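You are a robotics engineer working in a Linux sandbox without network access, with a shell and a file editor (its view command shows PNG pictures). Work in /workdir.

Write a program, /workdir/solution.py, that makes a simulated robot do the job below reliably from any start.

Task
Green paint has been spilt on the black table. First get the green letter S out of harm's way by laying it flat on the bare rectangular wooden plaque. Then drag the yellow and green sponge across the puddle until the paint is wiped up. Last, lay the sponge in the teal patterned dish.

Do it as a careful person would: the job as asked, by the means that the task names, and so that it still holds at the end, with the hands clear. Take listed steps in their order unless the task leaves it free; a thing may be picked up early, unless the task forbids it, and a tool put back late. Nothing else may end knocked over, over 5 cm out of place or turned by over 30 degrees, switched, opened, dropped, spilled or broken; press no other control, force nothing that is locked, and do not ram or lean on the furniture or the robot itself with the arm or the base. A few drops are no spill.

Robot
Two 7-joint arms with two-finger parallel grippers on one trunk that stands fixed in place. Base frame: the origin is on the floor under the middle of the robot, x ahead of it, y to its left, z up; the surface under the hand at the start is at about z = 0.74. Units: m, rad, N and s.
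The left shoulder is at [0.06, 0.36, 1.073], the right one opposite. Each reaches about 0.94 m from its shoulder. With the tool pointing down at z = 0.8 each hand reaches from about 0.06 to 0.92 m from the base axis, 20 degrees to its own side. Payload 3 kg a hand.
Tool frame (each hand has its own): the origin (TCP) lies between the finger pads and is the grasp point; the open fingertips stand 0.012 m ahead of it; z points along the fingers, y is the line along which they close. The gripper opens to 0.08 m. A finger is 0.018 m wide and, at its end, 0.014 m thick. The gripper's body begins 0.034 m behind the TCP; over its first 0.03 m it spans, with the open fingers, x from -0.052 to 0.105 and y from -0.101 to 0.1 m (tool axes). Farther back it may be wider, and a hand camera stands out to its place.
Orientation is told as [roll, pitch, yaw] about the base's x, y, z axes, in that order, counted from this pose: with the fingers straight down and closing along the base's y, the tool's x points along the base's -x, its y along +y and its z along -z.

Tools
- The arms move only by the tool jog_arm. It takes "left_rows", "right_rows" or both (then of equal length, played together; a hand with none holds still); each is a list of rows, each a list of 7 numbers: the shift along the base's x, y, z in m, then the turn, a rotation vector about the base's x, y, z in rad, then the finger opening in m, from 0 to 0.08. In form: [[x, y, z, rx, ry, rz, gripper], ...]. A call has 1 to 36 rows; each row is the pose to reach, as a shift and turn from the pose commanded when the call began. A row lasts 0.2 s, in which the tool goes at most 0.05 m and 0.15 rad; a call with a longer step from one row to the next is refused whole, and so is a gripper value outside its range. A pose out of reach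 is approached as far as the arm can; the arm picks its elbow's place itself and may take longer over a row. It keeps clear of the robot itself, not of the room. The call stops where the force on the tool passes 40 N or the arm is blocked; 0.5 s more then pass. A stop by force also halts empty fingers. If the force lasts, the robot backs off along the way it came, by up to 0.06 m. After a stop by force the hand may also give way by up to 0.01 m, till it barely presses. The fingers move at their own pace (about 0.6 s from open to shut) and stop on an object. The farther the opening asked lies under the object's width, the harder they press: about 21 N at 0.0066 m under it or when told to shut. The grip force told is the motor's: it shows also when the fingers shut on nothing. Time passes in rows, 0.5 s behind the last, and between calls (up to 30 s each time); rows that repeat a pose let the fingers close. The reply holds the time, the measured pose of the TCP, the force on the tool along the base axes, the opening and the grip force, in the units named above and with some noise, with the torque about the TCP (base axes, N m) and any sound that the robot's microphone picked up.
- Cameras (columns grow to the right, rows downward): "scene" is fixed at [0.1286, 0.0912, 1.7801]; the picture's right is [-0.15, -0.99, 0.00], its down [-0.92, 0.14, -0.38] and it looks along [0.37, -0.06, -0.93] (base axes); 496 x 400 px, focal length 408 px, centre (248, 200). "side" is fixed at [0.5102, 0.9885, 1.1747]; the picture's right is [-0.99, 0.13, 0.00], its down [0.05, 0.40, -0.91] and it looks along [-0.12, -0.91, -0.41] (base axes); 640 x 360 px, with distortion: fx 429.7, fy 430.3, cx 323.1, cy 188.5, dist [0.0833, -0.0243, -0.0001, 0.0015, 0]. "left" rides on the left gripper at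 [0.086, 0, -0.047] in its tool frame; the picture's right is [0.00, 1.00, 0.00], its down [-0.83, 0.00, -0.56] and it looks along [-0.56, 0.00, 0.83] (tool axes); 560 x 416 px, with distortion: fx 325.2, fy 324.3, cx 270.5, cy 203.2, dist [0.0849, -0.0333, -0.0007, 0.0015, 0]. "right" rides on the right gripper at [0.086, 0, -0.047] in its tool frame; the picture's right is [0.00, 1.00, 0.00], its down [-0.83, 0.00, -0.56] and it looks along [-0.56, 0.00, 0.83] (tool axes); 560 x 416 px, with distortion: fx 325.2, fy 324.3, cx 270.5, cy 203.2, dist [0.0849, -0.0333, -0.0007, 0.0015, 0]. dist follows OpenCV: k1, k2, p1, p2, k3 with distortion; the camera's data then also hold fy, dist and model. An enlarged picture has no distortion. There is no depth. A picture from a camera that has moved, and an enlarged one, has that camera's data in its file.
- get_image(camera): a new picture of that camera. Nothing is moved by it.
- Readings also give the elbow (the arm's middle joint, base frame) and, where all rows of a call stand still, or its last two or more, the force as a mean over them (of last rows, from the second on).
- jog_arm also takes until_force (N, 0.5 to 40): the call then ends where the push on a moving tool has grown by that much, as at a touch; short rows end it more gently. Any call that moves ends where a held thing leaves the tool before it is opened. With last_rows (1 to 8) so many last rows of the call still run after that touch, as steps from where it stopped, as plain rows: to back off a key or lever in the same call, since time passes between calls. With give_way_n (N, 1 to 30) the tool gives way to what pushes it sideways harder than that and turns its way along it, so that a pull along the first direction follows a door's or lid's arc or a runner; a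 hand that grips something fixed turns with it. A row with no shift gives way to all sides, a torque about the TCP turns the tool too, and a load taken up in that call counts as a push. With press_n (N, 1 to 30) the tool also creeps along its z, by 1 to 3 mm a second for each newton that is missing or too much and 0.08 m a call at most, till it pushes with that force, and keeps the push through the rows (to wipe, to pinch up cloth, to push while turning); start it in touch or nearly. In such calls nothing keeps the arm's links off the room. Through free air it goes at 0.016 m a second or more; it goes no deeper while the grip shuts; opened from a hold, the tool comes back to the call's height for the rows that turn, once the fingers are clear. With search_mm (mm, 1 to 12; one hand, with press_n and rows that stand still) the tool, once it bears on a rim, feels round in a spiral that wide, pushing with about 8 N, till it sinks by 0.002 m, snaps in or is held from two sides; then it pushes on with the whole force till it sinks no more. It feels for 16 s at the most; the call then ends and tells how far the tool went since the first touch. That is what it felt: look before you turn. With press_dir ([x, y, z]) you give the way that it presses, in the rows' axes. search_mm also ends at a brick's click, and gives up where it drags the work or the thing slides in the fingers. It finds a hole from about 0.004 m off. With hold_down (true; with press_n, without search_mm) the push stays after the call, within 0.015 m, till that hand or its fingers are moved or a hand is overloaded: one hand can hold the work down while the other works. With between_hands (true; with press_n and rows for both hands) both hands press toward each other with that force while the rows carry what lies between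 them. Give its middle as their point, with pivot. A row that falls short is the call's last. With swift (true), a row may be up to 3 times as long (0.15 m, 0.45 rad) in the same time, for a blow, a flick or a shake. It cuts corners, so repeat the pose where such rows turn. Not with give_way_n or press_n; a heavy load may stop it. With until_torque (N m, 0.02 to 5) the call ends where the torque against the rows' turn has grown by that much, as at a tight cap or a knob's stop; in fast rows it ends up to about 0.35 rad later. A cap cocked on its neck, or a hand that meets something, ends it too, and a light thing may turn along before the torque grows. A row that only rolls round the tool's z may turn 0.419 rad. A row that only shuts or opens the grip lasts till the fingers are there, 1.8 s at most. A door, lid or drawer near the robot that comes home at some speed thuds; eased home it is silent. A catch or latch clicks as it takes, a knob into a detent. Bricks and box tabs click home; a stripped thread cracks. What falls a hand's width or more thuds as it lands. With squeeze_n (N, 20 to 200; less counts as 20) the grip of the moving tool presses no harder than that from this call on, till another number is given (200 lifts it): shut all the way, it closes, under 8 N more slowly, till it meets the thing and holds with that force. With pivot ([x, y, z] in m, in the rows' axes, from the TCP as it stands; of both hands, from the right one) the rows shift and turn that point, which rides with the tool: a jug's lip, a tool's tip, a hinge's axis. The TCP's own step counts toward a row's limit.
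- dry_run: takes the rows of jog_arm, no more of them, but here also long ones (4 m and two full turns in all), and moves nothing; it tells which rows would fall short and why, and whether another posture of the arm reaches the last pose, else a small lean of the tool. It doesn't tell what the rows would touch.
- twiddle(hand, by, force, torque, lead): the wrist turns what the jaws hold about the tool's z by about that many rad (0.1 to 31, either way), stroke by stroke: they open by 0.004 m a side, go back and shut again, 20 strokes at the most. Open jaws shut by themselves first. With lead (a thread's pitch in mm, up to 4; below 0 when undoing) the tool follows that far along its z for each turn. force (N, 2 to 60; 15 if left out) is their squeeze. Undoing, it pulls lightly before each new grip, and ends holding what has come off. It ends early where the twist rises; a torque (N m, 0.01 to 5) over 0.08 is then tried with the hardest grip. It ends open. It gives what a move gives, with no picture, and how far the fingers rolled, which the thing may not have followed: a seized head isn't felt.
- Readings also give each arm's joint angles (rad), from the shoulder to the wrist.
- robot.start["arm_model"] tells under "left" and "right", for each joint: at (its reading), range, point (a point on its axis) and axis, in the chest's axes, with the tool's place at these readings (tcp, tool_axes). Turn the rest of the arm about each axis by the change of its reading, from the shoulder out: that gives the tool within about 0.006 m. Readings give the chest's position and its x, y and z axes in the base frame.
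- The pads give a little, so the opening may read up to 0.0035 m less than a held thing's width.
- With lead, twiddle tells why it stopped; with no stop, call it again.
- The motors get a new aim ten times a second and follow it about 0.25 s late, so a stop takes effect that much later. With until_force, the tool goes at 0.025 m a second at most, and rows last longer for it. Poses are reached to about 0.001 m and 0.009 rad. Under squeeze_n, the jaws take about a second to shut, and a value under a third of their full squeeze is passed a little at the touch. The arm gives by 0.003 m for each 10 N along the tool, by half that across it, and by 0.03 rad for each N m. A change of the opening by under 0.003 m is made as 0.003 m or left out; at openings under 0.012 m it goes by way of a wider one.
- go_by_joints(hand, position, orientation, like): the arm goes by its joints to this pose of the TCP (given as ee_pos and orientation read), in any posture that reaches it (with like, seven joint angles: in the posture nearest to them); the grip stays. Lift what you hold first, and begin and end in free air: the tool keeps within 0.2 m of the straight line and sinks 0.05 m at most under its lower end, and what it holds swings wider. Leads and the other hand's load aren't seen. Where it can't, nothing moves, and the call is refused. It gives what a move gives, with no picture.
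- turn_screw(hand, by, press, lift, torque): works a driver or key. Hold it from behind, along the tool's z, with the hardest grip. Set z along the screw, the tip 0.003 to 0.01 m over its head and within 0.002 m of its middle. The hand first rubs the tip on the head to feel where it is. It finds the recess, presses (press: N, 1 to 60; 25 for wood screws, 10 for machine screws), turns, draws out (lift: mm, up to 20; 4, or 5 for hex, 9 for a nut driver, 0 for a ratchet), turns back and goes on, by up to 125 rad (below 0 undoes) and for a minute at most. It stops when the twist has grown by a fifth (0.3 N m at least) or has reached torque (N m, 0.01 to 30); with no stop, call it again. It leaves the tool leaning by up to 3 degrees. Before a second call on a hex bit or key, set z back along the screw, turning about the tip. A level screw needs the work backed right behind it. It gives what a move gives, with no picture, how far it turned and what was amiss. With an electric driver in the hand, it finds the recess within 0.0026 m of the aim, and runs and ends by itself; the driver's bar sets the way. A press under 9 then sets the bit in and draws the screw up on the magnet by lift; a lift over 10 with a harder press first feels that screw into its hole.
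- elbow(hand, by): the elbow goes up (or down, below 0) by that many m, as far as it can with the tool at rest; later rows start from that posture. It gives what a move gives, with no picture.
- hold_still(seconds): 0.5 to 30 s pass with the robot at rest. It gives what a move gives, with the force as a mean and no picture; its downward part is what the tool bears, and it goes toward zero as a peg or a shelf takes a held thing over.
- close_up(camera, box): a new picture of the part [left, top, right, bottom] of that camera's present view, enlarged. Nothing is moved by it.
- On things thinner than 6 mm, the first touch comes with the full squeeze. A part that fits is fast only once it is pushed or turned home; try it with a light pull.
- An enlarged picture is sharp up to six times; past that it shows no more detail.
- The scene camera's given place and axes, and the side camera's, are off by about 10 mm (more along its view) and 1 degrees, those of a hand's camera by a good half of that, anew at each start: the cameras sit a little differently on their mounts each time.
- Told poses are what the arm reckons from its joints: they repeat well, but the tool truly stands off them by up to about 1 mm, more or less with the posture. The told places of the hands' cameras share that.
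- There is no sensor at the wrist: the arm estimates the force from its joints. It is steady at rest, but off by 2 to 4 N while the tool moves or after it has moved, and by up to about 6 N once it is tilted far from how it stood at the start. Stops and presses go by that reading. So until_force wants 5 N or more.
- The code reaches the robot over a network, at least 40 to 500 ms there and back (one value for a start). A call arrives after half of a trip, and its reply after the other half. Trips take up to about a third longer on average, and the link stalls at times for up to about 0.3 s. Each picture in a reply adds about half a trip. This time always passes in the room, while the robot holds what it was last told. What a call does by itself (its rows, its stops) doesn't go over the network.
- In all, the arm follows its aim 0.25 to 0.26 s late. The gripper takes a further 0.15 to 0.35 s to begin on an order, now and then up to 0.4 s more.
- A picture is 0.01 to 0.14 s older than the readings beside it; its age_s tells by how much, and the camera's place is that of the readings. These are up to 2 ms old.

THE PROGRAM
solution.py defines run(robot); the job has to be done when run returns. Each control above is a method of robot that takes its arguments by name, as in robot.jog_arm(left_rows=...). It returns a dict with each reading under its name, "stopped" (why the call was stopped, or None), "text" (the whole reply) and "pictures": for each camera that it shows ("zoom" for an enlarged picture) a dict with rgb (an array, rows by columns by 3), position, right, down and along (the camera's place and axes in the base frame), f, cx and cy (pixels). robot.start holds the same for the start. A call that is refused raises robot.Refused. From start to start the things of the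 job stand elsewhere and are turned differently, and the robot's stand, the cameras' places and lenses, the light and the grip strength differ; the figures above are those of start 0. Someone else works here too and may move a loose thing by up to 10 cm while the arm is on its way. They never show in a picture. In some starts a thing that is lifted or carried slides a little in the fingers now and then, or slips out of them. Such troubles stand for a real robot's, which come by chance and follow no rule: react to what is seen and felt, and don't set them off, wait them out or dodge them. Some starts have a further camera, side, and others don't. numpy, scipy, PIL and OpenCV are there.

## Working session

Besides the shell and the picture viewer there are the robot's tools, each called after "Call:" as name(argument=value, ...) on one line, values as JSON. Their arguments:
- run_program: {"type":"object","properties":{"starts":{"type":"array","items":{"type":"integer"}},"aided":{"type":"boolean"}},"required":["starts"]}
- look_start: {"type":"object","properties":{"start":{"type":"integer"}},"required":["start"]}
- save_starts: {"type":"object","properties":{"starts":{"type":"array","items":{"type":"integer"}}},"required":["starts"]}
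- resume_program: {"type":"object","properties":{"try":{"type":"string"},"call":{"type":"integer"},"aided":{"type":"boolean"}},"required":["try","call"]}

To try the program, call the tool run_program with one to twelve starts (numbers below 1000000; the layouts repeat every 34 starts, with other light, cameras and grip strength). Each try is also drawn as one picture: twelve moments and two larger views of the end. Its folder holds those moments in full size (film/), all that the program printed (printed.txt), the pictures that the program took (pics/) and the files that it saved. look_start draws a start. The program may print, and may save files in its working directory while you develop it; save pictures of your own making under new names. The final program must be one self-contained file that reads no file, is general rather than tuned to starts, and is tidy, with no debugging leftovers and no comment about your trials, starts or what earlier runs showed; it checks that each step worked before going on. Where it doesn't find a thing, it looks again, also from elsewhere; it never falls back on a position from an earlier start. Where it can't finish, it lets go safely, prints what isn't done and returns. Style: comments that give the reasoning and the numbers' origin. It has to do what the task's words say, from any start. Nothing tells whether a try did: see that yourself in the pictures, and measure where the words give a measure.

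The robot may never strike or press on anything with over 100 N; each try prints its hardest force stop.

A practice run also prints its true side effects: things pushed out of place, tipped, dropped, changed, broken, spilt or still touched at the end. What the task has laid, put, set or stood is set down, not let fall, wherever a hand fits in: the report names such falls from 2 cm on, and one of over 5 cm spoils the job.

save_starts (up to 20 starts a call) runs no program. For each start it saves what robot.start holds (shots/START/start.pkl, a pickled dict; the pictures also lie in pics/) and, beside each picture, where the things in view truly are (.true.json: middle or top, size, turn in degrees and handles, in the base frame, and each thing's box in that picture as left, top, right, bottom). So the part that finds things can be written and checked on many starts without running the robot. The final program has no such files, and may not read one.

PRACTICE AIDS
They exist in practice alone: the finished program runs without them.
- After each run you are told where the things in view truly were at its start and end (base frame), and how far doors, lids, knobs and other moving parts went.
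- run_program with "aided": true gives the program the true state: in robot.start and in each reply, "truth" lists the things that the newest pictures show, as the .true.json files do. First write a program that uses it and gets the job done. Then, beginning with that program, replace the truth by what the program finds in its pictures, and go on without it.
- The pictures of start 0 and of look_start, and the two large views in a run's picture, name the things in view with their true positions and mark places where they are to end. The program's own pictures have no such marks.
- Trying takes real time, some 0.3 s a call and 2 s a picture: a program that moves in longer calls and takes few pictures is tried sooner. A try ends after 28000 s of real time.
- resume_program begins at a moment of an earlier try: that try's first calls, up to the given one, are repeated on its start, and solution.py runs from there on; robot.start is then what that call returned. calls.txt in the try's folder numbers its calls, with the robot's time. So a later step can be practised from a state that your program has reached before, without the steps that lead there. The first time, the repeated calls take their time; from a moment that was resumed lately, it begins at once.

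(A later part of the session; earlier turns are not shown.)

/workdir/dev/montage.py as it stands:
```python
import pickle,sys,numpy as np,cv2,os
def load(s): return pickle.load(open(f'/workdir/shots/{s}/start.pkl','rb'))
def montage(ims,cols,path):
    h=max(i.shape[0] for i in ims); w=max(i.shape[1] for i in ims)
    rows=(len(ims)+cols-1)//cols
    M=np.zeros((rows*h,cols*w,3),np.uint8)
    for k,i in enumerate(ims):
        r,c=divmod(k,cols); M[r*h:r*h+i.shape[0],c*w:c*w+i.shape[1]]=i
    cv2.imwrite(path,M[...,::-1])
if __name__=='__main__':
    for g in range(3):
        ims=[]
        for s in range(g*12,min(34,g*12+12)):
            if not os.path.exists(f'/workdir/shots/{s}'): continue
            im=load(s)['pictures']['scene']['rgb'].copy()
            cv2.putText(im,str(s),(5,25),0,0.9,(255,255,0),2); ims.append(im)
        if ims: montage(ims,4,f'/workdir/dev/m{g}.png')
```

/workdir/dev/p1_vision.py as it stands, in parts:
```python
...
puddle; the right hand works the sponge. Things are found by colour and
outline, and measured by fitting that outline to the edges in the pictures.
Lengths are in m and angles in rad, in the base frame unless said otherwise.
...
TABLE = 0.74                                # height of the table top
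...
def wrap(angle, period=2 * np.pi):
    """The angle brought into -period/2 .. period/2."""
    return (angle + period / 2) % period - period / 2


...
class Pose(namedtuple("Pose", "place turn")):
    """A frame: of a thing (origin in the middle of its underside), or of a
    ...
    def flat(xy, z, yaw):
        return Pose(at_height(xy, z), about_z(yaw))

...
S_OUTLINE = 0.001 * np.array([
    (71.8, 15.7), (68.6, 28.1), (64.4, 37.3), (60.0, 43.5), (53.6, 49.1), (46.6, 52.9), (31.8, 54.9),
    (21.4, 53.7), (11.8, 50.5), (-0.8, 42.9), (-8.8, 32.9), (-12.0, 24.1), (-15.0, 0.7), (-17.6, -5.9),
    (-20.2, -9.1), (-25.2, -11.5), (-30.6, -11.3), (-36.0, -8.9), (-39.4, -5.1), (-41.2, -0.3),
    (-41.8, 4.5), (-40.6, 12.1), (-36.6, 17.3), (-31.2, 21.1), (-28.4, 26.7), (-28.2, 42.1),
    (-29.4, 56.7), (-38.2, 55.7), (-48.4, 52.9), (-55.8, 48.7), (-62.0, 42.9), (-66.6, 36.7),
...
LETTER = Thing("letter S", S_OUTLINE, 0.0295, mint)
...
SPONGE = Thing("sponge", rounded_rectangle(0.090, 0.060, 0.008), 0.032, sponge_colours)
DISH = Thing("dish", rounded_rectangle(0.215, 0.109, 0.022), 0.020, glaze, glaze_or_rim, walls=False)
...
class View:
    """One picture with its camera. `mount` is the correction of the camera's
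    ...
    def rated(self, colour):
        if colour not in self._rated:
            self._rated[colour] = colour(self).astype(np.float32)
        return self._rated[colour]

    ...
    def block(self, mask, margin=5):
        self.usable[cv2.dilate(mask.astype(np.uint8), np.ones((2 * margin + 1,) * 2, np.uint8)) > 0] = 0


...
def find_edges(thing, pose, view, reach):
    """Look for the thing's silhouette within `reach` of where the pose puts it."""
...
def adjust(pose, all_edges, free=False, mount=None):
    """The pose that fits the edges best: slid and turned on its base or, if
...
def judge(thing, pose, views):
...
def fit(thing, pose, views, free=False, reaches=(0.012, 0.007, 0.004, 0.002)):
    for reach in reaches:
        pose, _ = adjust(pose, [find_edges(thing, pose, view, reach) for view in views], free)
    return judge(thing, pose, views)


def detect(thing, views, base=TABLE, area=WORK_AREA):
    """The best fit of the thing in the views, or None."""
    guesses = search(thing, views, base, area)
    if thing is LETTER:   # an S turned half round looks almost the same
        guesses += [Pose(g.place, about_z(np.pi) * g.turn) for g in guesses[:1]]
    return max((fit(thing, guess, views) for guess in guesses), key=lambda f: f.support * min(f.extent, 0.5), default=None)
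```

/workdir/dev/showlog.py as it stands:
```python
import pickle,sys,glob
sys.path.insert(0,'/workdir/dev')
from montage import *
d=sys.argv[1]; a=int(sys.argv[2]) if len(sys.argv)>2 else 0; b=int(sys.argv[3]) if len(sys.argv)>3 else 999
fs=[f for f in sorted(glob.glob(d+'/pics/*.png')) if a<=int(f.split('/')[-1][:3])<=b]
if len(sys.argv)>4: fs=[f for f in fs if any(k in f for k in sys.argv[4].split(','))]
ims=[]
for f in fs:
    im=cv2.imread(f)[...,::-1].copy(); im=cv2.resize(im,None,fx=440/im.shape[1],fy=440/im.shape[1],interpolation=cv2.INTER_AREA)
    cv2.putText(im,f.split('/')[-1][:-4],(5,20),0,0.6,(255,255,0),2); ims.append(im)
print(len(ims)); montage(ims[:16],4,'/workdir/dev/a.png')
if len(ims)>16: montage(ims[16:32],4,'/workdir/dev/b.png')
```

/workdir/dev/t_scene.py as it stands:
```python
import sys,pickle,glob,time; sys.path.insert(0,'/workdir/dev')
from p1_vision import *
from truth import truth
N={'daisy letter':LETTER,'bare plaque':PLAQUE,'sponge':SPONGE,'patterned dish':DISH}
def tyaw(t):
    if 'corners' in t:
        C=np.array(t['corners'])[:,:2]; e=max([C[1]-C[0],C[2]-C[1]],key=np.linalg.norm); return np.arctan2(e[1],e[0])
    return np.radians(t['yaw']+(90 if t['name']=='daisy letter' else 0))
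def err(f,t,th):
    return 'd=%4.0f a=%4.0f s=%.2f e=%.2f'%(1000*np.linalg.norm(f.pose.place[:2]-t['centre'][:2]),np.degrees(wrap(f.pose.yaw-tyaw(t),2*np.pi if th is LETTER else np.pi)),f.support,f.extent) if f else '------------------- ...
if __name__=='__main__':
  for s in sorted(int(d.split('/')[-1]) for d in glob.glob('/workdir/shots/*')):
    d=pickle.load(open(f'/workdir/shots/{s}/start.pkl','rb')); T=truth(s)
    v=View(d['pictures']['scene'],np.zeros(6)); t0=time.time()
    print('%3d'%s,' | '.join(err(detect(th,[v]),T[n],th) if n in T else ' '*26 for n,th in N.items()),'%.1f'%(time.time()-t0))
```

View /workdir/start0/pics/000_scene.png

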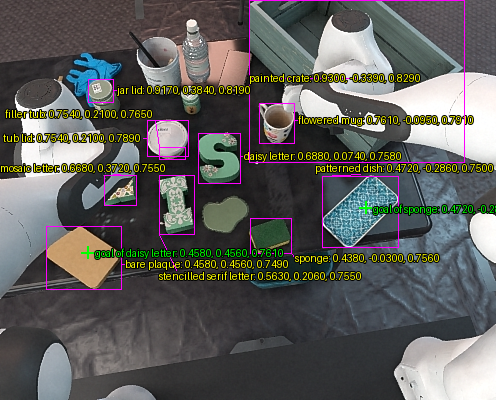

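```bash
cd /workdir && python dev/showlog.py runs/006_start3 && ls runs/006_start3 && cat runs/006_start3/printed.txt | head -60
```

```text
27
calls.txt
film
film.png
log.pkl
pics
printed.txt
solution.py
 2.8 left [0.45 0.6  1.05] [0.4491, 0.6008, 1.0509] [-0.002, -0.002, -0.002] F [1.1, -1.9, -1.7] [0.2, 0.06, 0.15] 0.08 0.0 None
 6.8 right [ 0.45 -0.6   1.05] [0.4507, -0.599, 1.05] [-0.002, 0.0, 0.002] F [4.4, 2.3, -1.3] [-0.26, 0.8, 0.05] 0.08 0.1 None
 11.6 left [0.635 0.024 0.95 ] [0.6352, 0.024, 0.9499] [0.004, 0.005, -0.133] F [0.4, -0.7, -0.6] [0.11, -0.09, 0.01] 0.08 0.0 None
 14.8 left [0.635 0.024 0.88 ] [0.6349, 0.0243, 0.8802] [0.002, 0.0, -0.932] F [-0.5, -1.4, -0.9] [0.15, -0.23, 0.05] 0.08 0.1 None
 17.8 left [0.635 0.024 0.87 ] [0.6348, 0.0245, 0.8701] [0.003, 0.0, -1.834] F [-0.1, -2.0, -1.0] [0.27, -0.16, 0.07] 0.0368 0.1 None
 19.9 left [0.635 0.024 0.82 ] [0.6348, 0.0243, 0.8204] [0.002, 0.0, -1.831] F [-0.2, -0.1, -0.9] [0.04, -0.07, 0.08] 0.0368 0.0 None
   CHANGE daisy letter [0.638, 0.024, 0.758] -90.0 -> [0.593, -0.004, 0.758] -90.0 0
 22.1 left [ 0.59  -0.004  0.795] [0.5902, -0.0034, 0.7947] [0.002, 0.002, -1.829] F [0.8, -0.9, 0.6] [0.08, -0.04, 0.11] 0.0368 0.1 None
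down 25.1 left [ 0.59  -0.004  0.762] [0.5904, -0.0037, 0.7626] [-0.002, 0.0, -1.831] F [0.6, -2.5, 4.8] [0.19, 0.02, 0.12] 0.0368 0.1 None
shut 27.6 left [ 0.59  -0.004  0.762] [0.5904, -0.0036, 0.7622] [-0.002, 0.0, -1.831] F [0.9, -1.5, 1.4] [0.05, 0.06, 0.12] 0.0281 22.2 None
lift 30.8 left [ 0.59  -0.004  0.83 ] [0.5901, -0.0036, 0.8297] [-0.002, 0.0, -1.831] F [-0.9, -0.3, -2.1] [-0.02, -0.09, 0.03] 0.0281 22.3 None
   CHANGE daisy letter [0.592, -0.003, 0.758] -90.0 -> [0.592, -0.003, 0.825] -90.0 0
 35.6 left [0.405 0.422 0.83 ] [0.4044, 0.4224, 0.8303] [0.001, -0.002, -1.85] F [0.5, -1.9, -3.0] [0.16, 0.01, 0.04] 0.0271 21.6 None
   CHANGE daisy letter [0.592, -0.003, 0.825] -90.0 -> [0.408, 0.424, 0.818] -90.0 0
 37.7 left [0.405 0.422 0.8  ] [0.4049, 0.4218, 0.7999] [0.001, -0.002, -1.852] F [0.3, -0.7, -2.6] [0.0, -0.03, 0.04] 0.0271 22.4 None
   CHANGE daisy letter [0.408, 0.424, 0.818] -90.0 -> [0.408, 0.424, 0.787] -90.0 0
set 40.5 left [0.405 0.422 0.772] [0.4047, 0.4221, 0.7888] [0.001, -0.002, -1.852] F [0.9, -0.7, -2.9] [0.09, 0.01, 0.1] 0.0271 22.0 stopped in row 6 (left hand): the force on the tool changed by as much as was asked; the commanded pose now lies on the row's line, as far along as the tool got
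open 42.4 left [0.4047 0.4221 0.7888] [0.4047, 0.4221, 0.7888] [0.001, -0.002, -1.852] F [0.2, 0.5, -0.7] [-0.03, -0.03, 0.09] 0.0352 0.0 None
 44.8 left [0.405 0.422 0.92 ] [0.4051, 0.4221, 0.9199] [0.001, -0.002, -1.852] F [0.8, -2.5, -1.7] [0.29, 0.1, 0.15] 0.0352 0.2 None
   CHANGE daisy letter [0.408, 0.424, 0.787] -90.0 -> [0.408, 0.424, 0.776] -90.0 0
 49.5 left [0.45 0.6  1.05] [0.4501, 0.6002, 1.0501] [-0.005, 0.003, 0.004] F [0.1, -1.4, -0.1] [0.15, -0.07, 0.09] 0.0352 0.0 None
 53.8 right [ 0.372 -0.119  0.93 ] [0.3716, -0.1181, 0.9298] [-0.002, 0.0, 0.478] F [2.5, 3.1, -1.4] [-0.4, 0.25, 0.02] 0.08 0.0 None
 58.1 right [ 0.372 -0.119  0.87 ] [0.372, -0.1194, 0.8701] [0.002, -0.002, 1.686] F [2.8, 1.6, -1.8] [-0.3, 0.44, 0.11] 0.08 0.0 None
 60.2 right [ 0.372 -0.119  0.8  ] [0.3726, -0.119, 0.8002] [0.002, 0.0, 1.686] F [3.4, 2.4, -0.5] [-0.13, 0.37, -0.06] 0.08 0.1 None
 62.3 right [ 0.372 -0.119  0.8  ] [0.3724, -0.119, 0.8003] [0.002, -0.002, 1.684] F [3.2, 1.9, -0.6] [-0.2, 0.36, 0.01] 0.08 0.1 None
 64.8 right [ 0.372 -0.119  0.762] [0.3722, -0.1189, 0.7624] [0.002, -0.002, 1.684] F [2.0, 1.4, -0.3] [-0.12, 0.35, -0.01] 0.08 0.1 None
shut 67.7 right [ 0.372 -0.119  0.762] [0.3723, -0.119, 0.7628] [0.002, -0.002, 1.684] F [2.1, 1.8, 0.6] [-0.14, 0.35, -0.02] 0.0407 7.7 None
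lift 70.3 right [ 0.372 -0.119  0.79 ] [0.3726, -0.1188, 0.7907] [0.002, -0.002, 1.684] F [2.7, 2.3, -0.6] [-0.17, 0.43, 0.17] 0.0405 6.6 None
   CHANGE sponge [0.372, -0.119, 0.757] None -> [0.372, -0.119, 0.784] None None
 73.3 right [0.393 0.061 0.79 ] [0.393, 0.0606, 0.7899] [0.004, 0.002, 1.576] F [2.1, 0.7, -0.4] [-0.12, 0.21, -0.01] 0.0405 7.6 None
touch 76.5 right [0.393 0.061 0.75 ] [0.3937, 0.0612, 0.761] [0.004, 0.002, 1.576] F [3.9, 1.1, 2.0] [-0.16, 0.36, 0.15] 0.0407 8.1 stopped in row 11 (right hand): the force on the tool changed by as much as was asked; the commanded pose now lies on the row's line, as far along as the tool got
wipe 82.5 right [0.5437 0.0612 0.761 ] [0.5416, 0.0626, 0.7583] [-0.002, 0.0, 1.573] F [-0.7, 1.8, 6.7] [-0.22, 0.57, 0.14] 0.0409 8.1 None
 84.2 right [0.5416 0.0626 0.79  ] [0.5428, 0.0604, 0.7866] [-0.002, -0.003, 1.566] F [3.5, 2.1, -1.1] [-0.09, 0.45, 0.01] 0.0407 6.8 None
 86.4 right [ 0.393 -0.004  0.79 ] [0.3946, -0.0061, 0.7867] [-0.004, -0.003, 1.566] F [1.9, 1.7, -0.4] [-0.01, 0.46, -0.03] 0.0405 7.3 None
touch 89.3 right [ 0.393 -0.004  0.75 ] [0.3948, -0.0048, 0.7609] [-0.004, -0.003, 1.566] F [2.7, 0.4, 0.3] [-0.03, 0.35, 0.17] 0.0407 7.4 stopped in row 10 (right hand): the force on the tool changed by as much as was asked; the commanded pose now lies on the row's line, as far along as the tool got
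wipe 95.4 right [ 0.5448 -0.0048  0.7609] [0.5439, -0.005, 0.7585] [0.003, -0.005, 1.568] F [-0.9, 1.8, 4.4] [-0.33, 0.41, 0.01] 0.0407 7.4 None
 97.0 right [ 0.5439 -0.005   0.79  ] [0.5447, -0.0059, 0.7867] [0.002, 0.005, 1.576] F [1.2, -0.1, -2.9] [-0.06, 0.13, -0.05] 0.0407 6.8 None
 98.7 right [0.543 0.061 0.79 ] [0.5435, 0.0609, 0.7871] [-0.005, 0.007, 1.574] F [3.0, 0.8, -0.8] [-0.01, 0.4, 0.07] 0.0405 7.0 None
touch 101.6 right [0.543 0.061 0.75 ] [0.5436, 0.0604, 0.7608] [-0.005, 0.007, 1.574] F [2.3, 2.8, 1.1] [-0.28, 0.39, 0.12] 0.0407 7.8 stopped in row 10 (right hand): the force on the tool changed by as much as was asked; the commanded pose now lies on the row's line, as far along as the tool got
wipe 107.0 right [0.4136 0.0604 0.7608] [0.416, 0.0612, 0.7572] [-0.005, -0.003, 1.571] F [6.6, 2.2, 4.1] [-0.14, 0.23, -0.01] 0.0407 7.8 None
 108.6 right [0.416  0.0612 0.79  ] [0.4143, 0.0598, 0.7868] [0.008, -0.002, 1.565] F [2.2, 3.6, -0.5] [-0.47, 0.28, -0.04] 0.0407 7.2 None
 110.6 right [ 0.543 -0.004  0.79 ] [0.541, -0.0044, 0.7869] [0.007, 0.0, 1.567] F [1.8, 1.8, -1.2] [-0.21, 0.24, -0.03] 0.0407 6.8 None
touch 113.6 right [ 0.543 -0.004  0.75 ] [0.5418, -0.0043, 0.7591] [0.005, 0.0, 1.567] F [2.8, 2.8, 1.5] [-0.33, 0.35, 0.03] 0.0407 7.6 stopped in row 10 (right hand): the force on the tool changed by as much as was asked; the commanded pose now lies on the row's line, as far along as the tool got
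wipe 119.1 right [ 0.4118 -0.0043  0.7591] [0.4131, -0.0044, 0.757] [-0.003, -0.004, 1.574] F [6.3, 3.0, 7.2] [-0.2, 0.46, -0.04] 0.0407 7.7 None
 120.7 right [ 0.4131 -0.0044  0.79  ] [0.4103, -0.0046, 0.7876] [0.009, 0.005, 1.567] F [2.0, 3.6, 0.2] [-0.32, 0.41, 0.22] 0.0407 7.6 None
 124.2 right [0.533 0.026 0.92 ] [0.5303, 0.0263, 0.9173] [0.007, 0.009, 0.003] F [2.4, 2.0, -0.9] [-0.22, 0.34, 0.02] 0.0407 6.9 None
   CHANGE sponge [0.372, -0.119, 0.784] None -> [0.532, 0.025, 0.91] None None
 128.4 right [ 0.4   -0.325  0.95 ] [0.3974, -0.325, 0.9471] [0.002, 0.003, -1.363] F [3.1, 1.8, 0.2] [-0.45, 0.43, 0.04] 0.0407 7.4 None
   CHANGE sponge [0.532, 0.025, 0.91] None -> [0.398, -0.326, 0.94] None None
 130.9 right [ 0.4   -0.325  0.85 ] [0.3976, -0.3254, 0.8478] [0.004, 0.003, -1.36] F [3.1, 2.4, -0.9] [-0.29, 0.37, 0.12] 0.0407 6.9 None
   CHANGE sponge [0.398, -0.326, 0.94] None -> [0.398, -0.327, 0.841] None None
 133.2 right [ 0.4   -0.325  0.8  ] [0.3981, -0.3251, 0.7976] [0.002, 0.003, -1.36] F [1.3, 2.2, -1.2] [-0.24, 0.18, 0.14] 0.0407 7.4 None
   CHANGE sponge [0.398, -0.327, 0.841] None -> [0.398, -0.327, 0.791] None None
set 137.8 right [ 0.4   -0.325  0.755] [0.3984, -0.3251, 0.7644] [0.004, 0.003, -1.36] F [2.4, 2.0, 3.6] [-0.23, 0.28, -0.01] 0.0407 7.5 stopped in row 14 (right hand): the force on the tool changed by as much as was asked; the commanded pose now lies on the row's line, as far along as the tool got
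open 139.8 right [ 0.3984 -0.3251  0.7644] [0.397, -0.3249, 0.765] [0.005, 0.003, -1.36] F [1.6, 1.9, 1.8] [-0.35, 0.23, 0.03] 0.0646 0.0 None
 142.8 right [ 0.4   -0.325  0.95 ] [0.3993, -0.3258, 0.9486] [0.002, 0.003, -1.36] F [0.7, 1.2, -5.3] [-0.15, 0.06, -0.1] 0.0646 0.1 None
   CHANGE sponge [0.398, -0.327, 0.791] None -> [0.399, -0.327, 0.945] None None
   CHANGE patterned dish [0.4, -0.325, 0.75] 102.0 -> [0.399, -0.326, 0.934] 102.0 0
 146.6 right [ 0.45 -0.6   1.05] [0.4489, -0.6002, 1.05] [0.002, 0.002, 0.004] F [2.2, 2.0, -1.1] [-0.07, 0.15, -0.04] 0.0676 0.0 None
   CHANGE sponge [0.399, -0.327, 0.945] None -> [0.461, -0.657, 0.021] None None
```

View /workdir/dev/a.png

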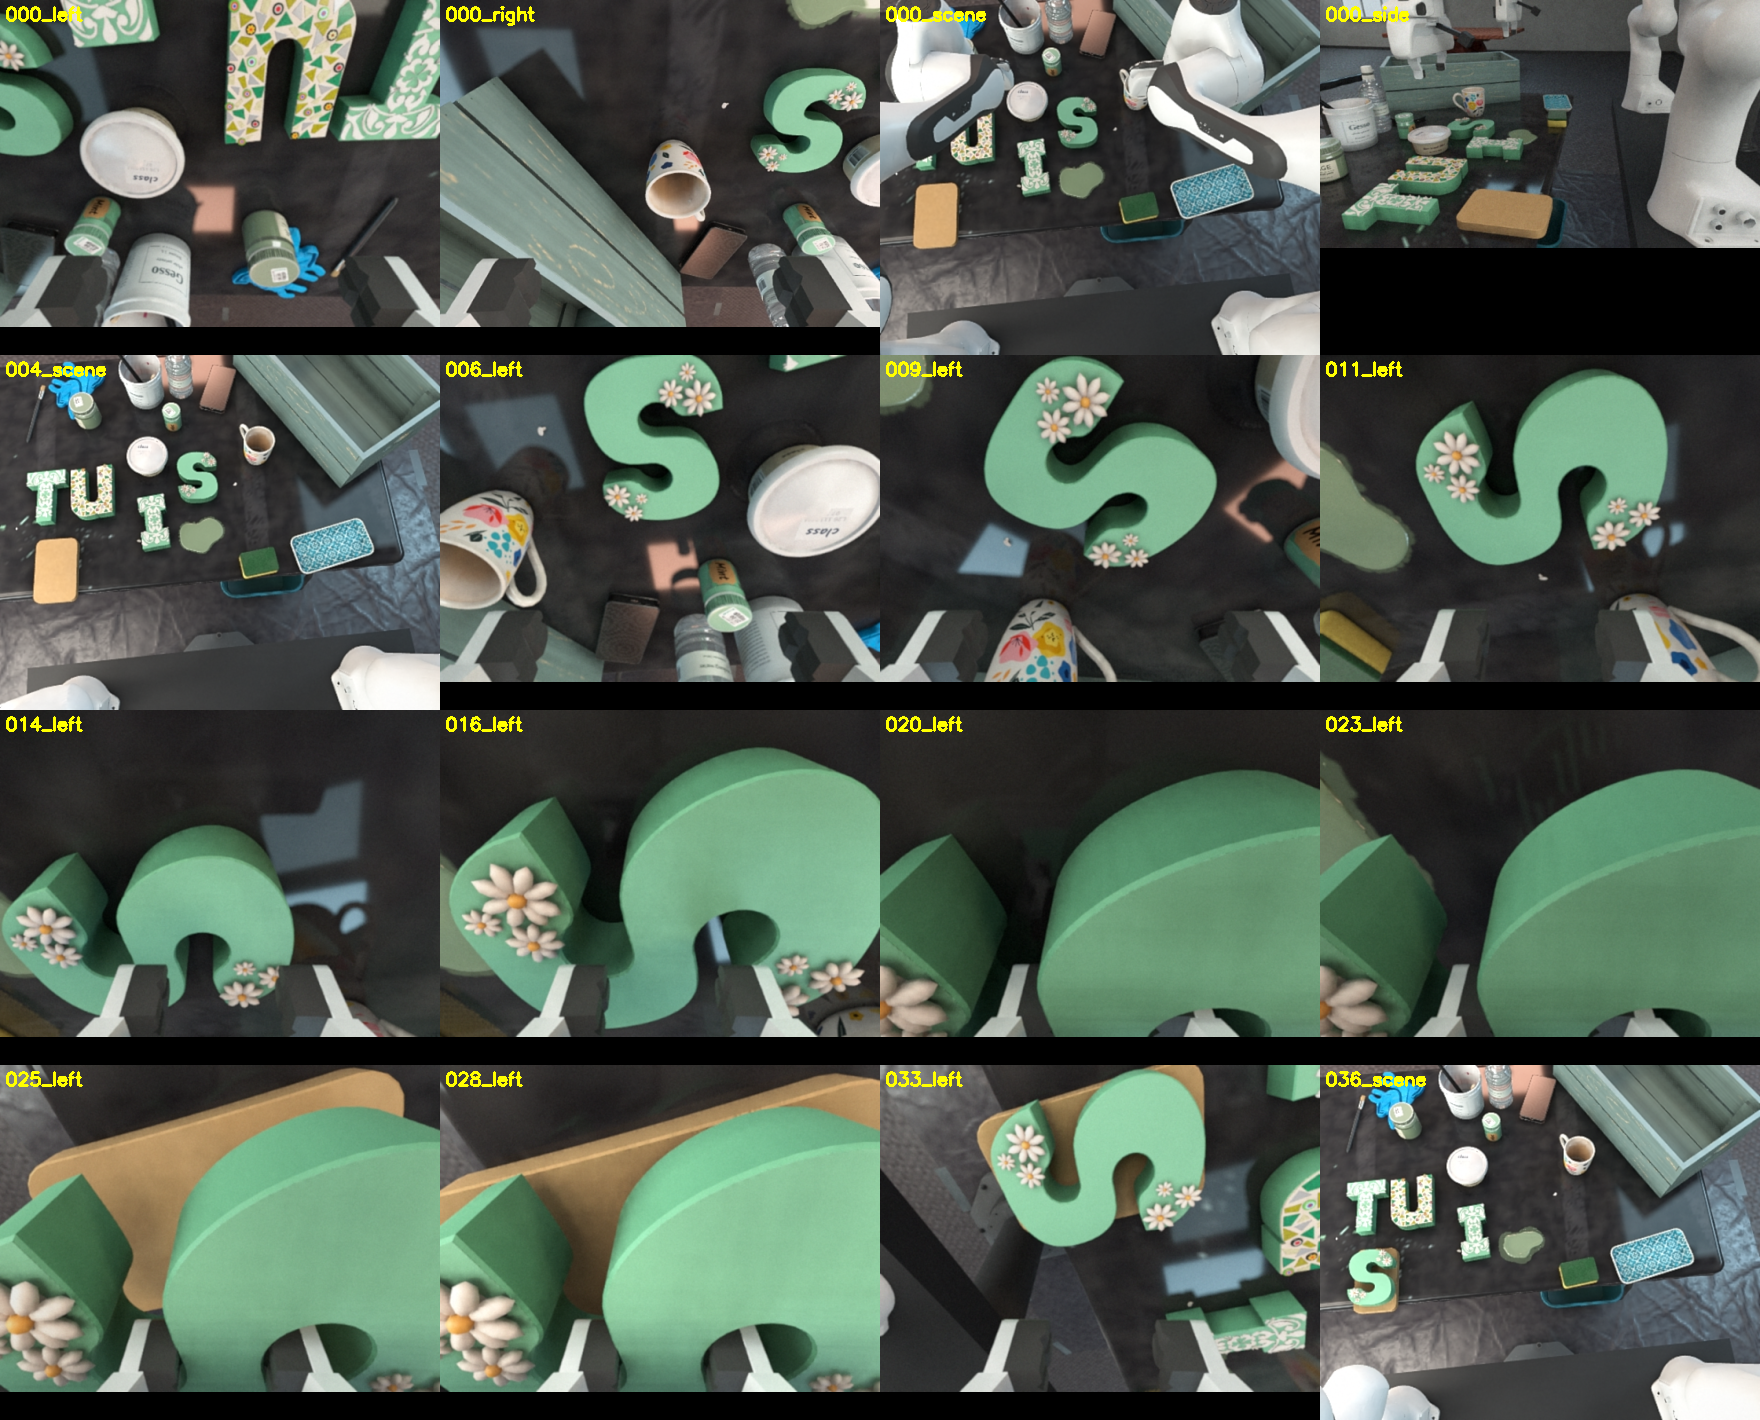

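View /workdir/dev/b.png

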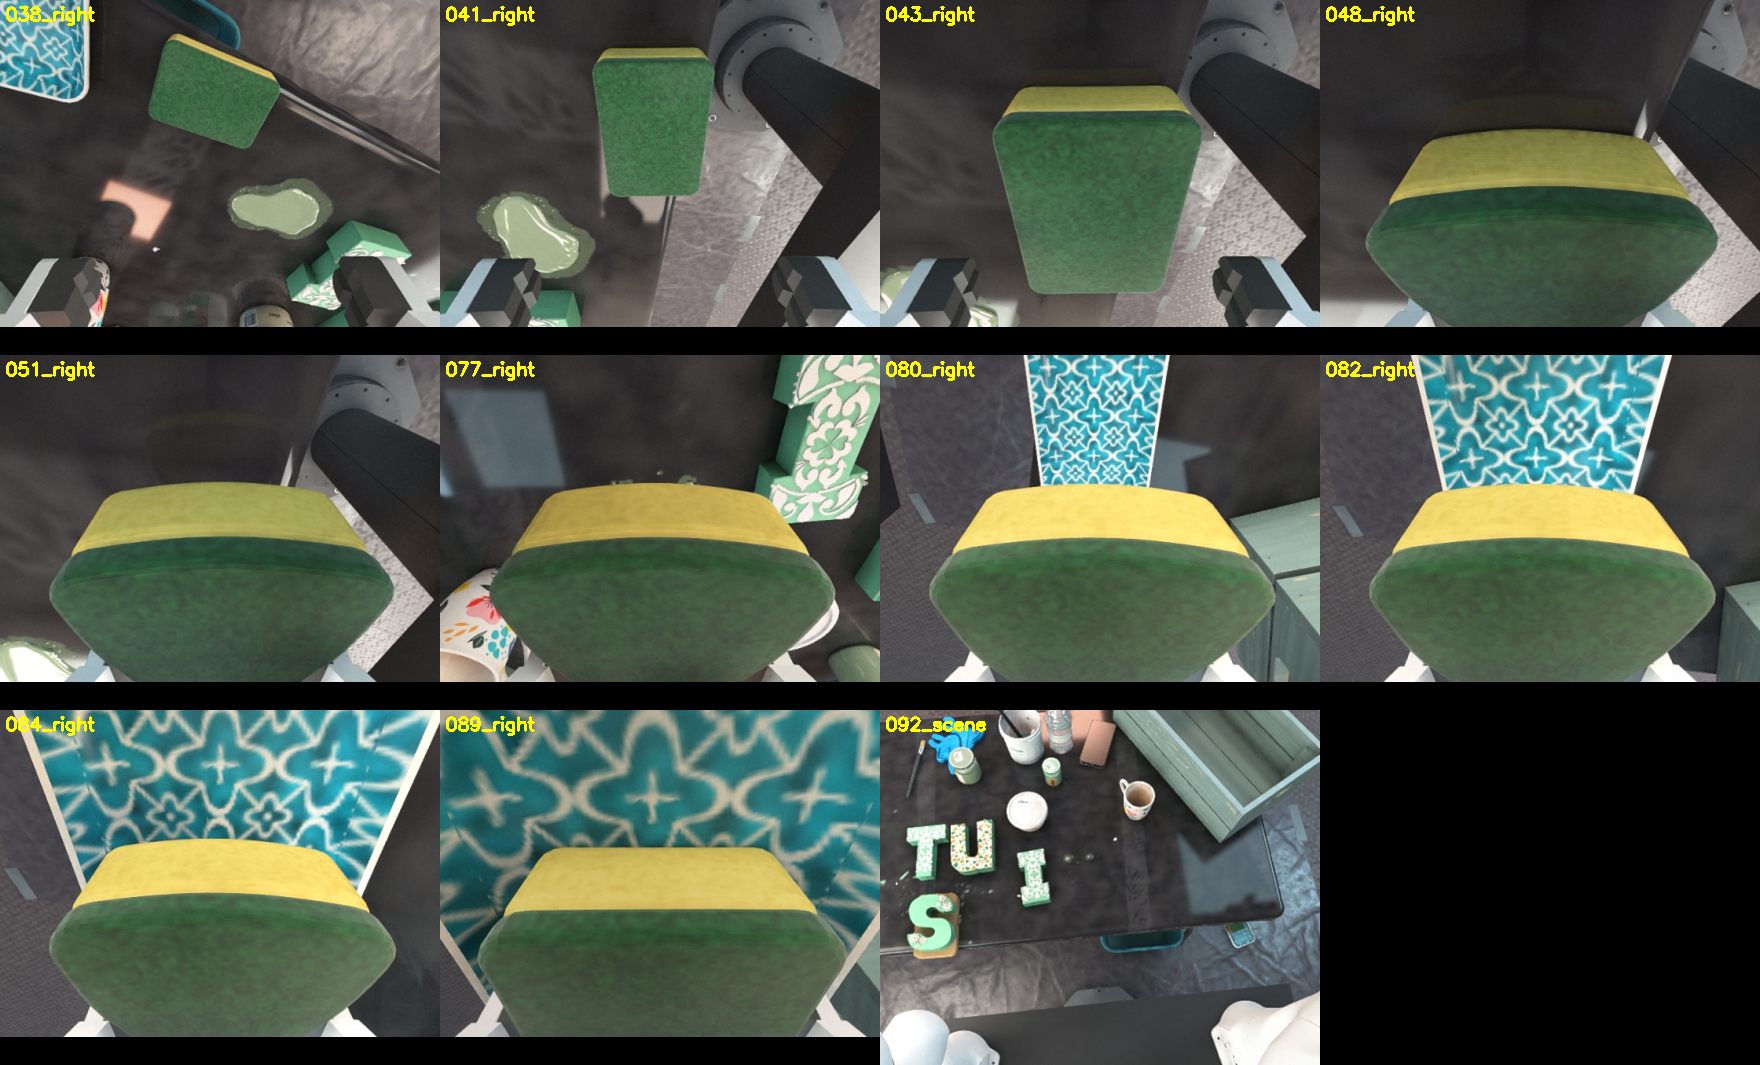

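```bash
cd /workdir && cat > dev/t_hand.py <<'EOF'
import sys,pickle,glob,time; sys.path.insert(0,'/workdir/dev')
from p1_vision import *
from t_scene import tyaw,N
def tr(r,name):
    for t in r['truth']:
        if t['name']==name and 'centre' in t: return t
def hv(r,side,mount):
    p=r['pictures'][side]; v=View(p,mount); v.usable[int(p['cy']+.28*p['f']):]=0; return v
def e2(f,t,th):
    if f is None or t is None: return '---'
    d=1000*(f.pose.place[:2]-t['centre'][:2])
    return '(%5.1f %5.1f a=%4.1f s=%.2f e=%.2f)'%(*d,np.degrees(wrap(f.pose.yaw-tyaw(t),2*np.pi if th is LETTER else np.pi)),f.support,f.extent)
def calib(thing,pose,views,mount):
    poses=[fit(thing,pose,[v],reaches=(.02,.012,.007,.004,.002)).pose for v in views]
    edges=[find_edges(thing,p,v,.002) for p,v in zip(poses,views)]
    pose,m=adjust(poses[-1],edges,mount=mount); mount[:]=m
    for reach in (.004,.002):
        pose,m=adjust(pose,[find_edges(thing,pose,v,reach) for v in views],mount=mount); mount[:]=m
    return judge(thing,pose,views)
if __name__=='__main__':
  for s in range(1,13):
    L=pickle.load(open(f'/workdir/runs/006_start{s}/log.pkl','rb'))
    m=np.zeros(6); V=[hv(r,'left',m) for r in L[1:6]]; T=[tr(r,'daisy letter') for r in L[1:6]]
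    t0=time.time()
    d=detect(LETTER,V[:1])
    print(s,'det',e2(d,T[0],LETTER),'%.1f'%(time.time()-t0),[tuple(t['centre'][:2]) for t in T])
    same=[k for k in range(3) if np.linalg.norm(np.subtract(T[k]['centre'],T[0]['centre']))<.002]
    t0=time.time()
    f=calib(LETTER,d.pose,[V[k] for k in same],m)
    print('   cal',len(same),e2(f,T[0],LETTER),np.round(m*1000,1),'%.1f'%(time.time()-t0))
    print('   ',*[e2(detect(LETTER,[v]),t,LETTER) for v,t in zip(V,T)])
EOF
python dev/t_hand.py
```

```text
1 det ( -4.3   3.5 a=-178.1 s=0.49 e=0.46) 0.6 [(0.688, 0.024), (0.688, 0.024), (0.688, 0.024), (0.723, -0.012), (0.751, -0.041)]
   cal 3 ( -1.8  -0.1 a=-177.9 s=0.47 e=1.36) [  9.8 -31.2 -26.8   5.2   2.6   6.7] 0.2
    (  0.8  -2.3 a= 0.7 s=0.79 e=0.75) (  1.2  -0.5 a= 0.9 s=0.68 e=0.67) (  1.1  -1.1 a= 1.2 s=0.67 e=0.65) ( -0.5   2.7 a= 0.7 s=0.77 e=0.36) ---
2 det ( -3.5  -3.7 a= 0.8 s=0.60 e=0.56) 0.6 [(0.72, 0.062), (0.72, 0.062), (0.72, 0.062), (0.673, 0.077), (0.659, 0.082)]
   cal 3 (  0.1  -1.1 a=-0.1 s=0.92 e=2.62) [-4.2  3.3 -2.3  1.9  0.   8.4] 0.2
    (  0.1  -1.0 a=-0.2 s=0.92 e=0.83) (  0.1  -1.1 a=-0.1 s=0.91 e=0.89) (  0.1  -1.0 a=-0.1 s=0.93 e=0.90) (  8.9  -2.4 a= 0.1 s=0.81 e=0.48) ( -1.8  25.3 a=-46.5 s=0.14 e=0.06)
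3 det ( -7.4   5.4 a=-177.6 s=0.46 e=0.41) 0.6 [(0.638, 0.024), (0.638, 0.024), (0.638, 0.024), (0.593, -0.004), (0.593, -0.004)]
   cal 3 ( -1.7   0.2 a=-177.2 s=0.47 e=1.32) [  3.  -28.  -33.7   3.7   2.5   9.9] 0.2
    (  1.1  -1.9 a= 1.4 s=0.77 e=0.71) (  1.5  -0.6 a= 2.0 s=0.69 e=0.67) (  1.4  -0.7 a= 1.8 s=0.71 e=0.69) (  4.0  -1.9 a= 1.9 s=0.61 e=0.27) ---
4 det (  2.3   6.1 a=178.4 s=0.50 e=0.49) 0.5 [(0.688, 0.024), (0.688, 0.024), (0.688, 0.024), (0.688, 0.024), (0.688, 0.024)]
   cal 3 ( -1.3  -0.4 a=-179.4 s=0.51 e=1.49) [ 24.8 -47.7  -2.9   5.1   5.6  -9.6] 0.3
    (  1.1  -2.3 a=-0.7 s=0.85 e=0.84) (  1.9  -1.2 a=-0.2 s=0.79 e=0.77) (  1.2  -1.8 a=-0.2 s=0.88 e=0.85) (  3.0  -2.6 a=-0.4 s=0.71 e=0.51) (  3.7  -3.5 a=-0.4 s=0.67 e=0.40)
5 det ( -1.4  -3.1 a= 0.8 s=0.62 e=0.61) 0.5 [(0.688, 0.024), (0.688, 0.024), (0.688, 0.024), (0.688, 0.024), (0.688, 0.024)]
   cal 3 (  0.9   0.3 a= 1.0 s=0.88 e=2.52) [-6.1 23.1 -5.1 -2.2 -1.6  5.6] 0.2
    (  0.9  -0.0 a= 1.0 s=0.86 e=0.81) (  1.1   0.6 a= 1.0 s=0.86 e=0.84) (  0.9   0.1 a= 0.9 s=0.88 e=0.84) (  0.2   0.5 a= 0.9 s=0.75 e=0.51) (  0.4  -4.8 a=-122.0 s=0.13 e=0.06)
6 det ( -0.8  -5.5 a= 0.9 s=0.74 e=0.74) 0.5 [(0.738, -0.026), (0.738, -0.026), (0.738, -0.026), (0.688, -0.014), (0.686, -0.013)]
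   cal 3 (  1.2   0.2 a= 0.2 s=0.82 e=2.39) [-24.1  -4.4   3.1   6.5  -6.5   3. ] 0.2
    (  1.1   0.2 a= 0.1 s=0.81 e=0.79) (  1.2   0.1 a= 0.3 s=0.80 e=0.78) (  1.2   0.3 a= 0.2 s=0.84 e=0.81) (  4.6   0.5 a= 0.2 s=0.84 e=0.41) (  1.6   4.3 a=52.4 s=0.20 e=0.10)
7 det (  1.6  -3.9 a=-0.5 s=0.68 e=0.67) 0.5 [(0.688, 0.024), (0.688, 0.024), (0.688, 0.024), (0.688, 0.024), (0.688, 0.024)]
   cal 3 (  1.3  -0.0 a=-0.0 s=0.82 e=2.39) [-7.   1.6  2.4  3.5 -0.6 -5.5] 0.2
    (  1.4   0.1 a= 0.0 s=0.82 e=0.80) (  1.2  -0.2 a=-0.0 s=0.82 e=0.80) (  1.4  -0.0 a=-0.0 s=0.84 e=0.81) (  1.7   0.1 a=-0.1 s=0.80 e=0.56) (  2.0   1.9 a=50.5 s=0.18 e=0.09)
8 det (  3.3  -1.4 a= 0.0 s=0.81 e=0.80) 0.5 [(0.638, 0.024), (0.638, 0.024), (0.638, 0.024), (0.638, 0.024), (0.638, 0.024)]
   cal 3 (  1.1   0.3 a= 0.2 s=0.84 e=2.46) [ 6.6  1.2  7.1  0.6  0.8 -4.4] 0.2
    (  1.1   0.3 a= 0.2 s=0.80 e=0.79) (  1.0   0.3 a= 0.2 s=0.82 e=0.80) (  1.1   0.2 a= 0.1 s=0.90 e=0.86) (  0.9   0.3 a= 0.1 s=0.88 e=0.61) (  1.0   0.5 a= 0.2 s=0.82 e=0.46)
9 det ( -5.7   4.2 a=-177.4 s=0.45 e=0.41) 0.4 [(0.563, 0.017), (0.563, 0.017), (0.563, 0.017), (0.63, 0.026), (0.632, 0.027)]
   cal 3 ( -1.6  -0.6 a=-178.7 s=0.48 e=1.36) [ -0.7 -46.1  -9.5   7.    1.5   7.6] 0.2
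    (  0.7  -2.9 a=-0.3 s=0.73 e=0.66) (  1.5  -1.2 a= 0.1 s=0.66 e=0.65) (  1.1  -1.9 a= 0.1 s=0.75 e=0.72) ( -1.1  -2.6 a=-1.4 s=0.63 e=0.34) ---
10 det ( -4.3   2.8 a= 1.8 s=0.53 e=0.49) 0.5 [(0.743, 0.014), (0.743, 0.014), (0.743, 0.014), (0.743, 0.014), (0.743, 0.014)]
   cal 3 (  0.2  -0.1 a= 0.6 s=0.86 e=2.43) [ 2.5  6.5  6.1 -4.4  3.   8.6] 0.2
    (  0.3  -0.1 a= 0.6 s=0.83 e=0.76) (  0.1   0.0 a= 0.5 s=0.81 e=0.79) (  0.2  -0.1 a= 0.5 s=0.91 e=0.87) (  0.0  -0.2 a= 0.5 s=0.91 e=0.62) ( -2.9  -2.8 a=-172.2 s=0.38 e=0.19)
11 det ( -4.6  -5.6 a=178.4 s=0.50 e=0.45) 0.5 [(0.677, 0.054), (0.677, 0.054), (0.677, 0.054), (0.677, 0.054), (0.677, 0.054)]
   cal 3 ( -1.1  -0.2 a=-176.2 s=0.50 e=1.48) [  1.  -17.6 -47.8  12.1   4.2 -10.2] 0.2
    (  1.6  -1.3 a= 2.6 s=0.80 e=0.79) (  2.2  -0.1 a= 2.8 s=0.76 e=0.74) (  1.7  -0.8 a= 3.1 s=0.81 e=0.79) (  3.7  -1.0 a= 2.8 s=0.65 e=0.49) (  4.7  -1.1 a= 2.7 s=0.60 e=0.36)
12 det (-12.3   8.1 a=-175.5 s=0.34 e=0.29) 0.5 [(0.688, -0.026), (0.688, -0.026), (0.688, -0.026), (0.688, -0.026), (0.688, -0.026)]
   cal 3 ( -2.1   0.2 a=-177.6 s=0.41 e=1.14) [-10.1 -42.9 -27.6   3.7   1.   17. ] 0.2
    (  1.0  -1.5 a= 1.4 s=0.67 e=0.59) (  1.5  -1.1 a= 2.8 s=0.62 e=0.57) (  2.2   0.3 a= 1.5 s=0.51 e=0.48) (  4.4   0.3 a= 0.7 s=0.56 e=0.39) ---
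```

```bash
cd /workdir && cat > dev/t_hand2.py <<'EOF'
import sys,pickle,glob,time; sys.path.insert(0,'/workdir/dev')
from t_hand import *
def held(v,thing):
    m=(cv2.GaussianBlur(v.rated(thing.colour),(0,0),2)>.3).astype(np.uint8)
    n,lab,st,_=cv2.connectedComponentsWithStats(m)
    k=1+st[1:,4].argmax(); m=np.maximum.accumulate(lab==k,axis=0); v.block(m); return m
for s in range(1,13):
    L=pickle.load(open(f'/workdir/runs/006_start{s}/log.pkl','rb'))
    R=[r for r in L if 'right' in r['pictures']]
    m=np.zeros(6); V=[hv(r,'right',m) for r in R]; T=[tr(r,'sponge') for r in R[:3]]
    d=detect(SPONGE,V[:1])
    print(s,'det',e2(d,T[0],SPONGE),[tuple(t['centre'][:2]) for t in T])
    same=[k for k in range(2) if np.linalg.norm(np.subtract(T[k]['centre'],T[0]['centre']))<.002]
    f=calib(SPONGE,d.pose,[V[k] for k in same],m)
    print('   cal',len(same),e2(f,T[0],SPONGE),np.round(m*1000,1))
    print('   ',*[e2(fit(SPONGE,f.pose,[v]),t,SPONGE) for v,t in zip(V,T)])
    out=[]
    for v,r in zip(V[6:9],R[6:9]):
        t=tr(r,'patterned dish'); held(v,SPONGE)
        out.append(e2(fit(DISH,Pose.flat(np.array(t['centre'])+[.004,-.004,0],TABLE,tyaw(t)+.03),[v]),t,DISH))
    print('   dish',*out)
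EOF
python dev/t_hand2.py
cat > dev/t_grip.py <<'EOF'
import sys; sys.path.insert(0,'/workdir/dev')
from p1_vision import *
poly=(S_OUTLINE*1000).astype(np.float32)
def clear(c,yaw,op):
    u=np.array([np.cos(yaw),np.sin(yaw)]); w=np.array([-u[1],u[0]]); d=[]
    for s in (1,-1):
        for a in np.linspace(-9,9,5):
            for b in (op/2,op/2+7,op/2+14):
                p=c+a*u+s*b*w; d.append(-cv2.pointPolygonTest(poly,(float(p[0]),float(p[1])),True))
    return min(d)
res=[]
for yaw in range(-125,-84,5):
  for op in (34,36,37,38,40):
    b=max((clear(np.array([x,y]),np.radians(yaw),op),x,y) for x in np.arange(-6,1,1.) for y in np.arange(-3,4,1.))
    res.append((round(b[0],2),yaw,op,b[1],b[2]))
for r in sorted(res)[::-1][:12]: print(r)
EOF
python dev/t_grip.py
```

```text
1 det (  7.4  -8.7 a=-0.1 s=0.99 e=0.99) [(0.489, -0.09), (0.489, -0.09), (0.489, -0.09)]
   cal 2 ( -4.1  -0.8 a= 0.1 s=0.99 e=1.99) [-89.1  19.6  11.1   3.  -11.8   2.6]
    ( -4.1  -0.8 a= 0.1 s=0.99 e=0.99) ( -4.1  -0.8 a= 0.1 s=1.00 e=1.00) (  1.5  -0.4 a= 0.1 s=0.63 e=0.31)
   dish ( -5.0   4.9 a=-2.4 s=0.21 e=0.14) (  1.6  -3.9 a= 1.6 s=0.48 e=0.09) (  3.8  -3.7 a= 2.6 s=0.41 e=0.08)
2 det ( -6.9   0.1 a= 0.3 s=0.42 e=0.42) [(0.458, -0.111), (0.458, -0.111), (0.458, -0.111)]
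   cal 2 ( -0.1  -3.8 a= 0.2 s=1.00 e=1.99) [-75.4 -21.5 -14.4   3.3 -13.1   6.1]
    ( -0.1  -3.8 a= 0.2 s=0.99 e=0.99) ( -0.1  -3.8 a= 0.2 s=1.00 e=1.00) (  3.8   0.9 a= 0.9 s=0.63 e=0.27)
   dish (-16.6  -7.6 a=-2.3 s=0.35 e=0.24) ( -3.5  -7.0 a= 1.8 s=0.31 e=0.11) (  0.7  -6.3 a= 2.7 s=0.47 e=0.10)
3 det ( -5.4  -5.2 a= 0.6 s=0.48 e=0.48) [(0.372, -0.119), (0.372, -0.119), (0.372, -0.119)]
   cal 2 (  4.0  -5.4 a= 0.1 s=0.74 e=1.49) [-203.1  -35.5  -24.4    2.2  -44.8   10.6]
    (  4.1  -5.4 a= 0.0 s=0.89 e=0.89) (  4.0  -5.3 a= 0.1 s=0.61 e=0.61) (  5.8 -16.0 a= 2.7 s=0.65 e=0.21)
   dish ( -4.1  -5.5 a=-3.4 s=0.56 e=0.20) (  0.5   0.8 a=-5.2 s=0.29 e=0.10) ( 15.1  -3.6 a= 0.7 s=0.24 e=0.06)
4 det ( -9.4   1.3 a=-0.8 s=0.46 e=0.46) [(0.511, -0.165), (0.511, -0.165), (0.511, -0.165)]
   cal 2 (  0.0   4.6 a=-0.5 s=1.00 e=2.00) [-78.1   5.8   5.3  -2.9 -12.3   8. ]
    (  0.0   4.6 a=-0.6 s=1.00 e=1.00) ( -0.0   4.6 a=-0.4 s=1.00 e=1.00) (  0.6  -2.1 a=-0.6 s=0.60 e=0.26)
   dish (  9.8 -19.0 a= 1.9 s=0.30 e=0.16) (  1.5  -5.9 a= 1.9 s=0.37 e=0.11) ( -1.1  -6.0 a= 3.4 s=0.34 e=0.09)
5 det (  0.9   3.4 a= 0.4 s=0.59 e=0.59) [(0.512, -0.115), (0.512, -0.115), (0.512, -0.115)]
   cal 2 ( -2.3   3.1 a= 0.6 s=0.97 e=1.95) [-69.8  22.3  14.7  -2.9 -19.3   0.5]
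    ( -2.3   3.1 a= 0.5 s=1.00 e=1.00) ( -2.3   3.1 a= 0.7 s=0.96 e=0.96) ( -3.5  11.9 a=20.9 s=0.19 e=0.08)
   dish ( -5.7   1.4 a=-0.9 s=0.50 e=0.20) (  2.2  -2.7 a= 2.3 s=0.46 e=0.12) (  5.1  -2.2 a= 3.3 s=0.41 e=0.09)
6 det (  0.4  -3.2 a= 0.9 s=0.72 e=0.72) [(0.489, -0.134), (0.489, -0.134), (0.489, -0.134)]
   cal 2 (  2.4  -4.9 a=-0.6 s=0.83 e=1.62) [171.1  -1.4  -0.9   2.   31.1  26.6]
    (  2.5  -4.9 a=-0.3 s=0.88 e=0.86) (  2.4  -5.4 a= 0.3 s=0.71 e=0.69) (-33.9  -2.3 a= 3.7 s=0.22 e=0.14)
(3.65, -105, 34, np.float64(-3.0), np.float64(0.0))
(3.5, -100, 38, np.float64(-2.0), np.float64(1.0))
(3.4, -100, 37, np.float64(-2.0), np.float64(0.0))
(3.32, -105, 36, np.float64(-4.0), np.float64(-1.0))
(3.28, -100, 36, np.float64(-3.0), np.float64(0.0))
(2.91, -105, 37, np.float64(-4.0), np.float64(-1.0))
(2.8, -100, 40, np.float64(-2.0), np.float64(1.0))
(2.62, -110, 34, np.float64(-3.0), np.float64(0.0))
(2.56, -100, 34, np.float64(-3.0), np.float64(0.0))
(2.51, -105, 38, np.float64(-4.0), np.float64(-1.0))
(2.42, -115, 36, np.float64(-3.0), np.float64(0.0))
(2.33, -110, 36, np.float64(-4.0), np.float64(-1.0))Traceback (most recent call last):
  File "/workdir/dev/t_hand2.py", line 19, in <module>
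    t=tr(r,'patterned dish'); held(v,SPONGE)
                              ~~~~^^^^^^^^^^
  File "/workdir/dev/t_hand2.py", line 6, in held
    k=1+st[1:,4].argmax(); m=np.maximum.accumulate(lab==k,axis=0); v.block(m); return m
        ~~~~~~~~~~~~~~~^^
ValueError: attempt to get argmax of an empty sequence
```

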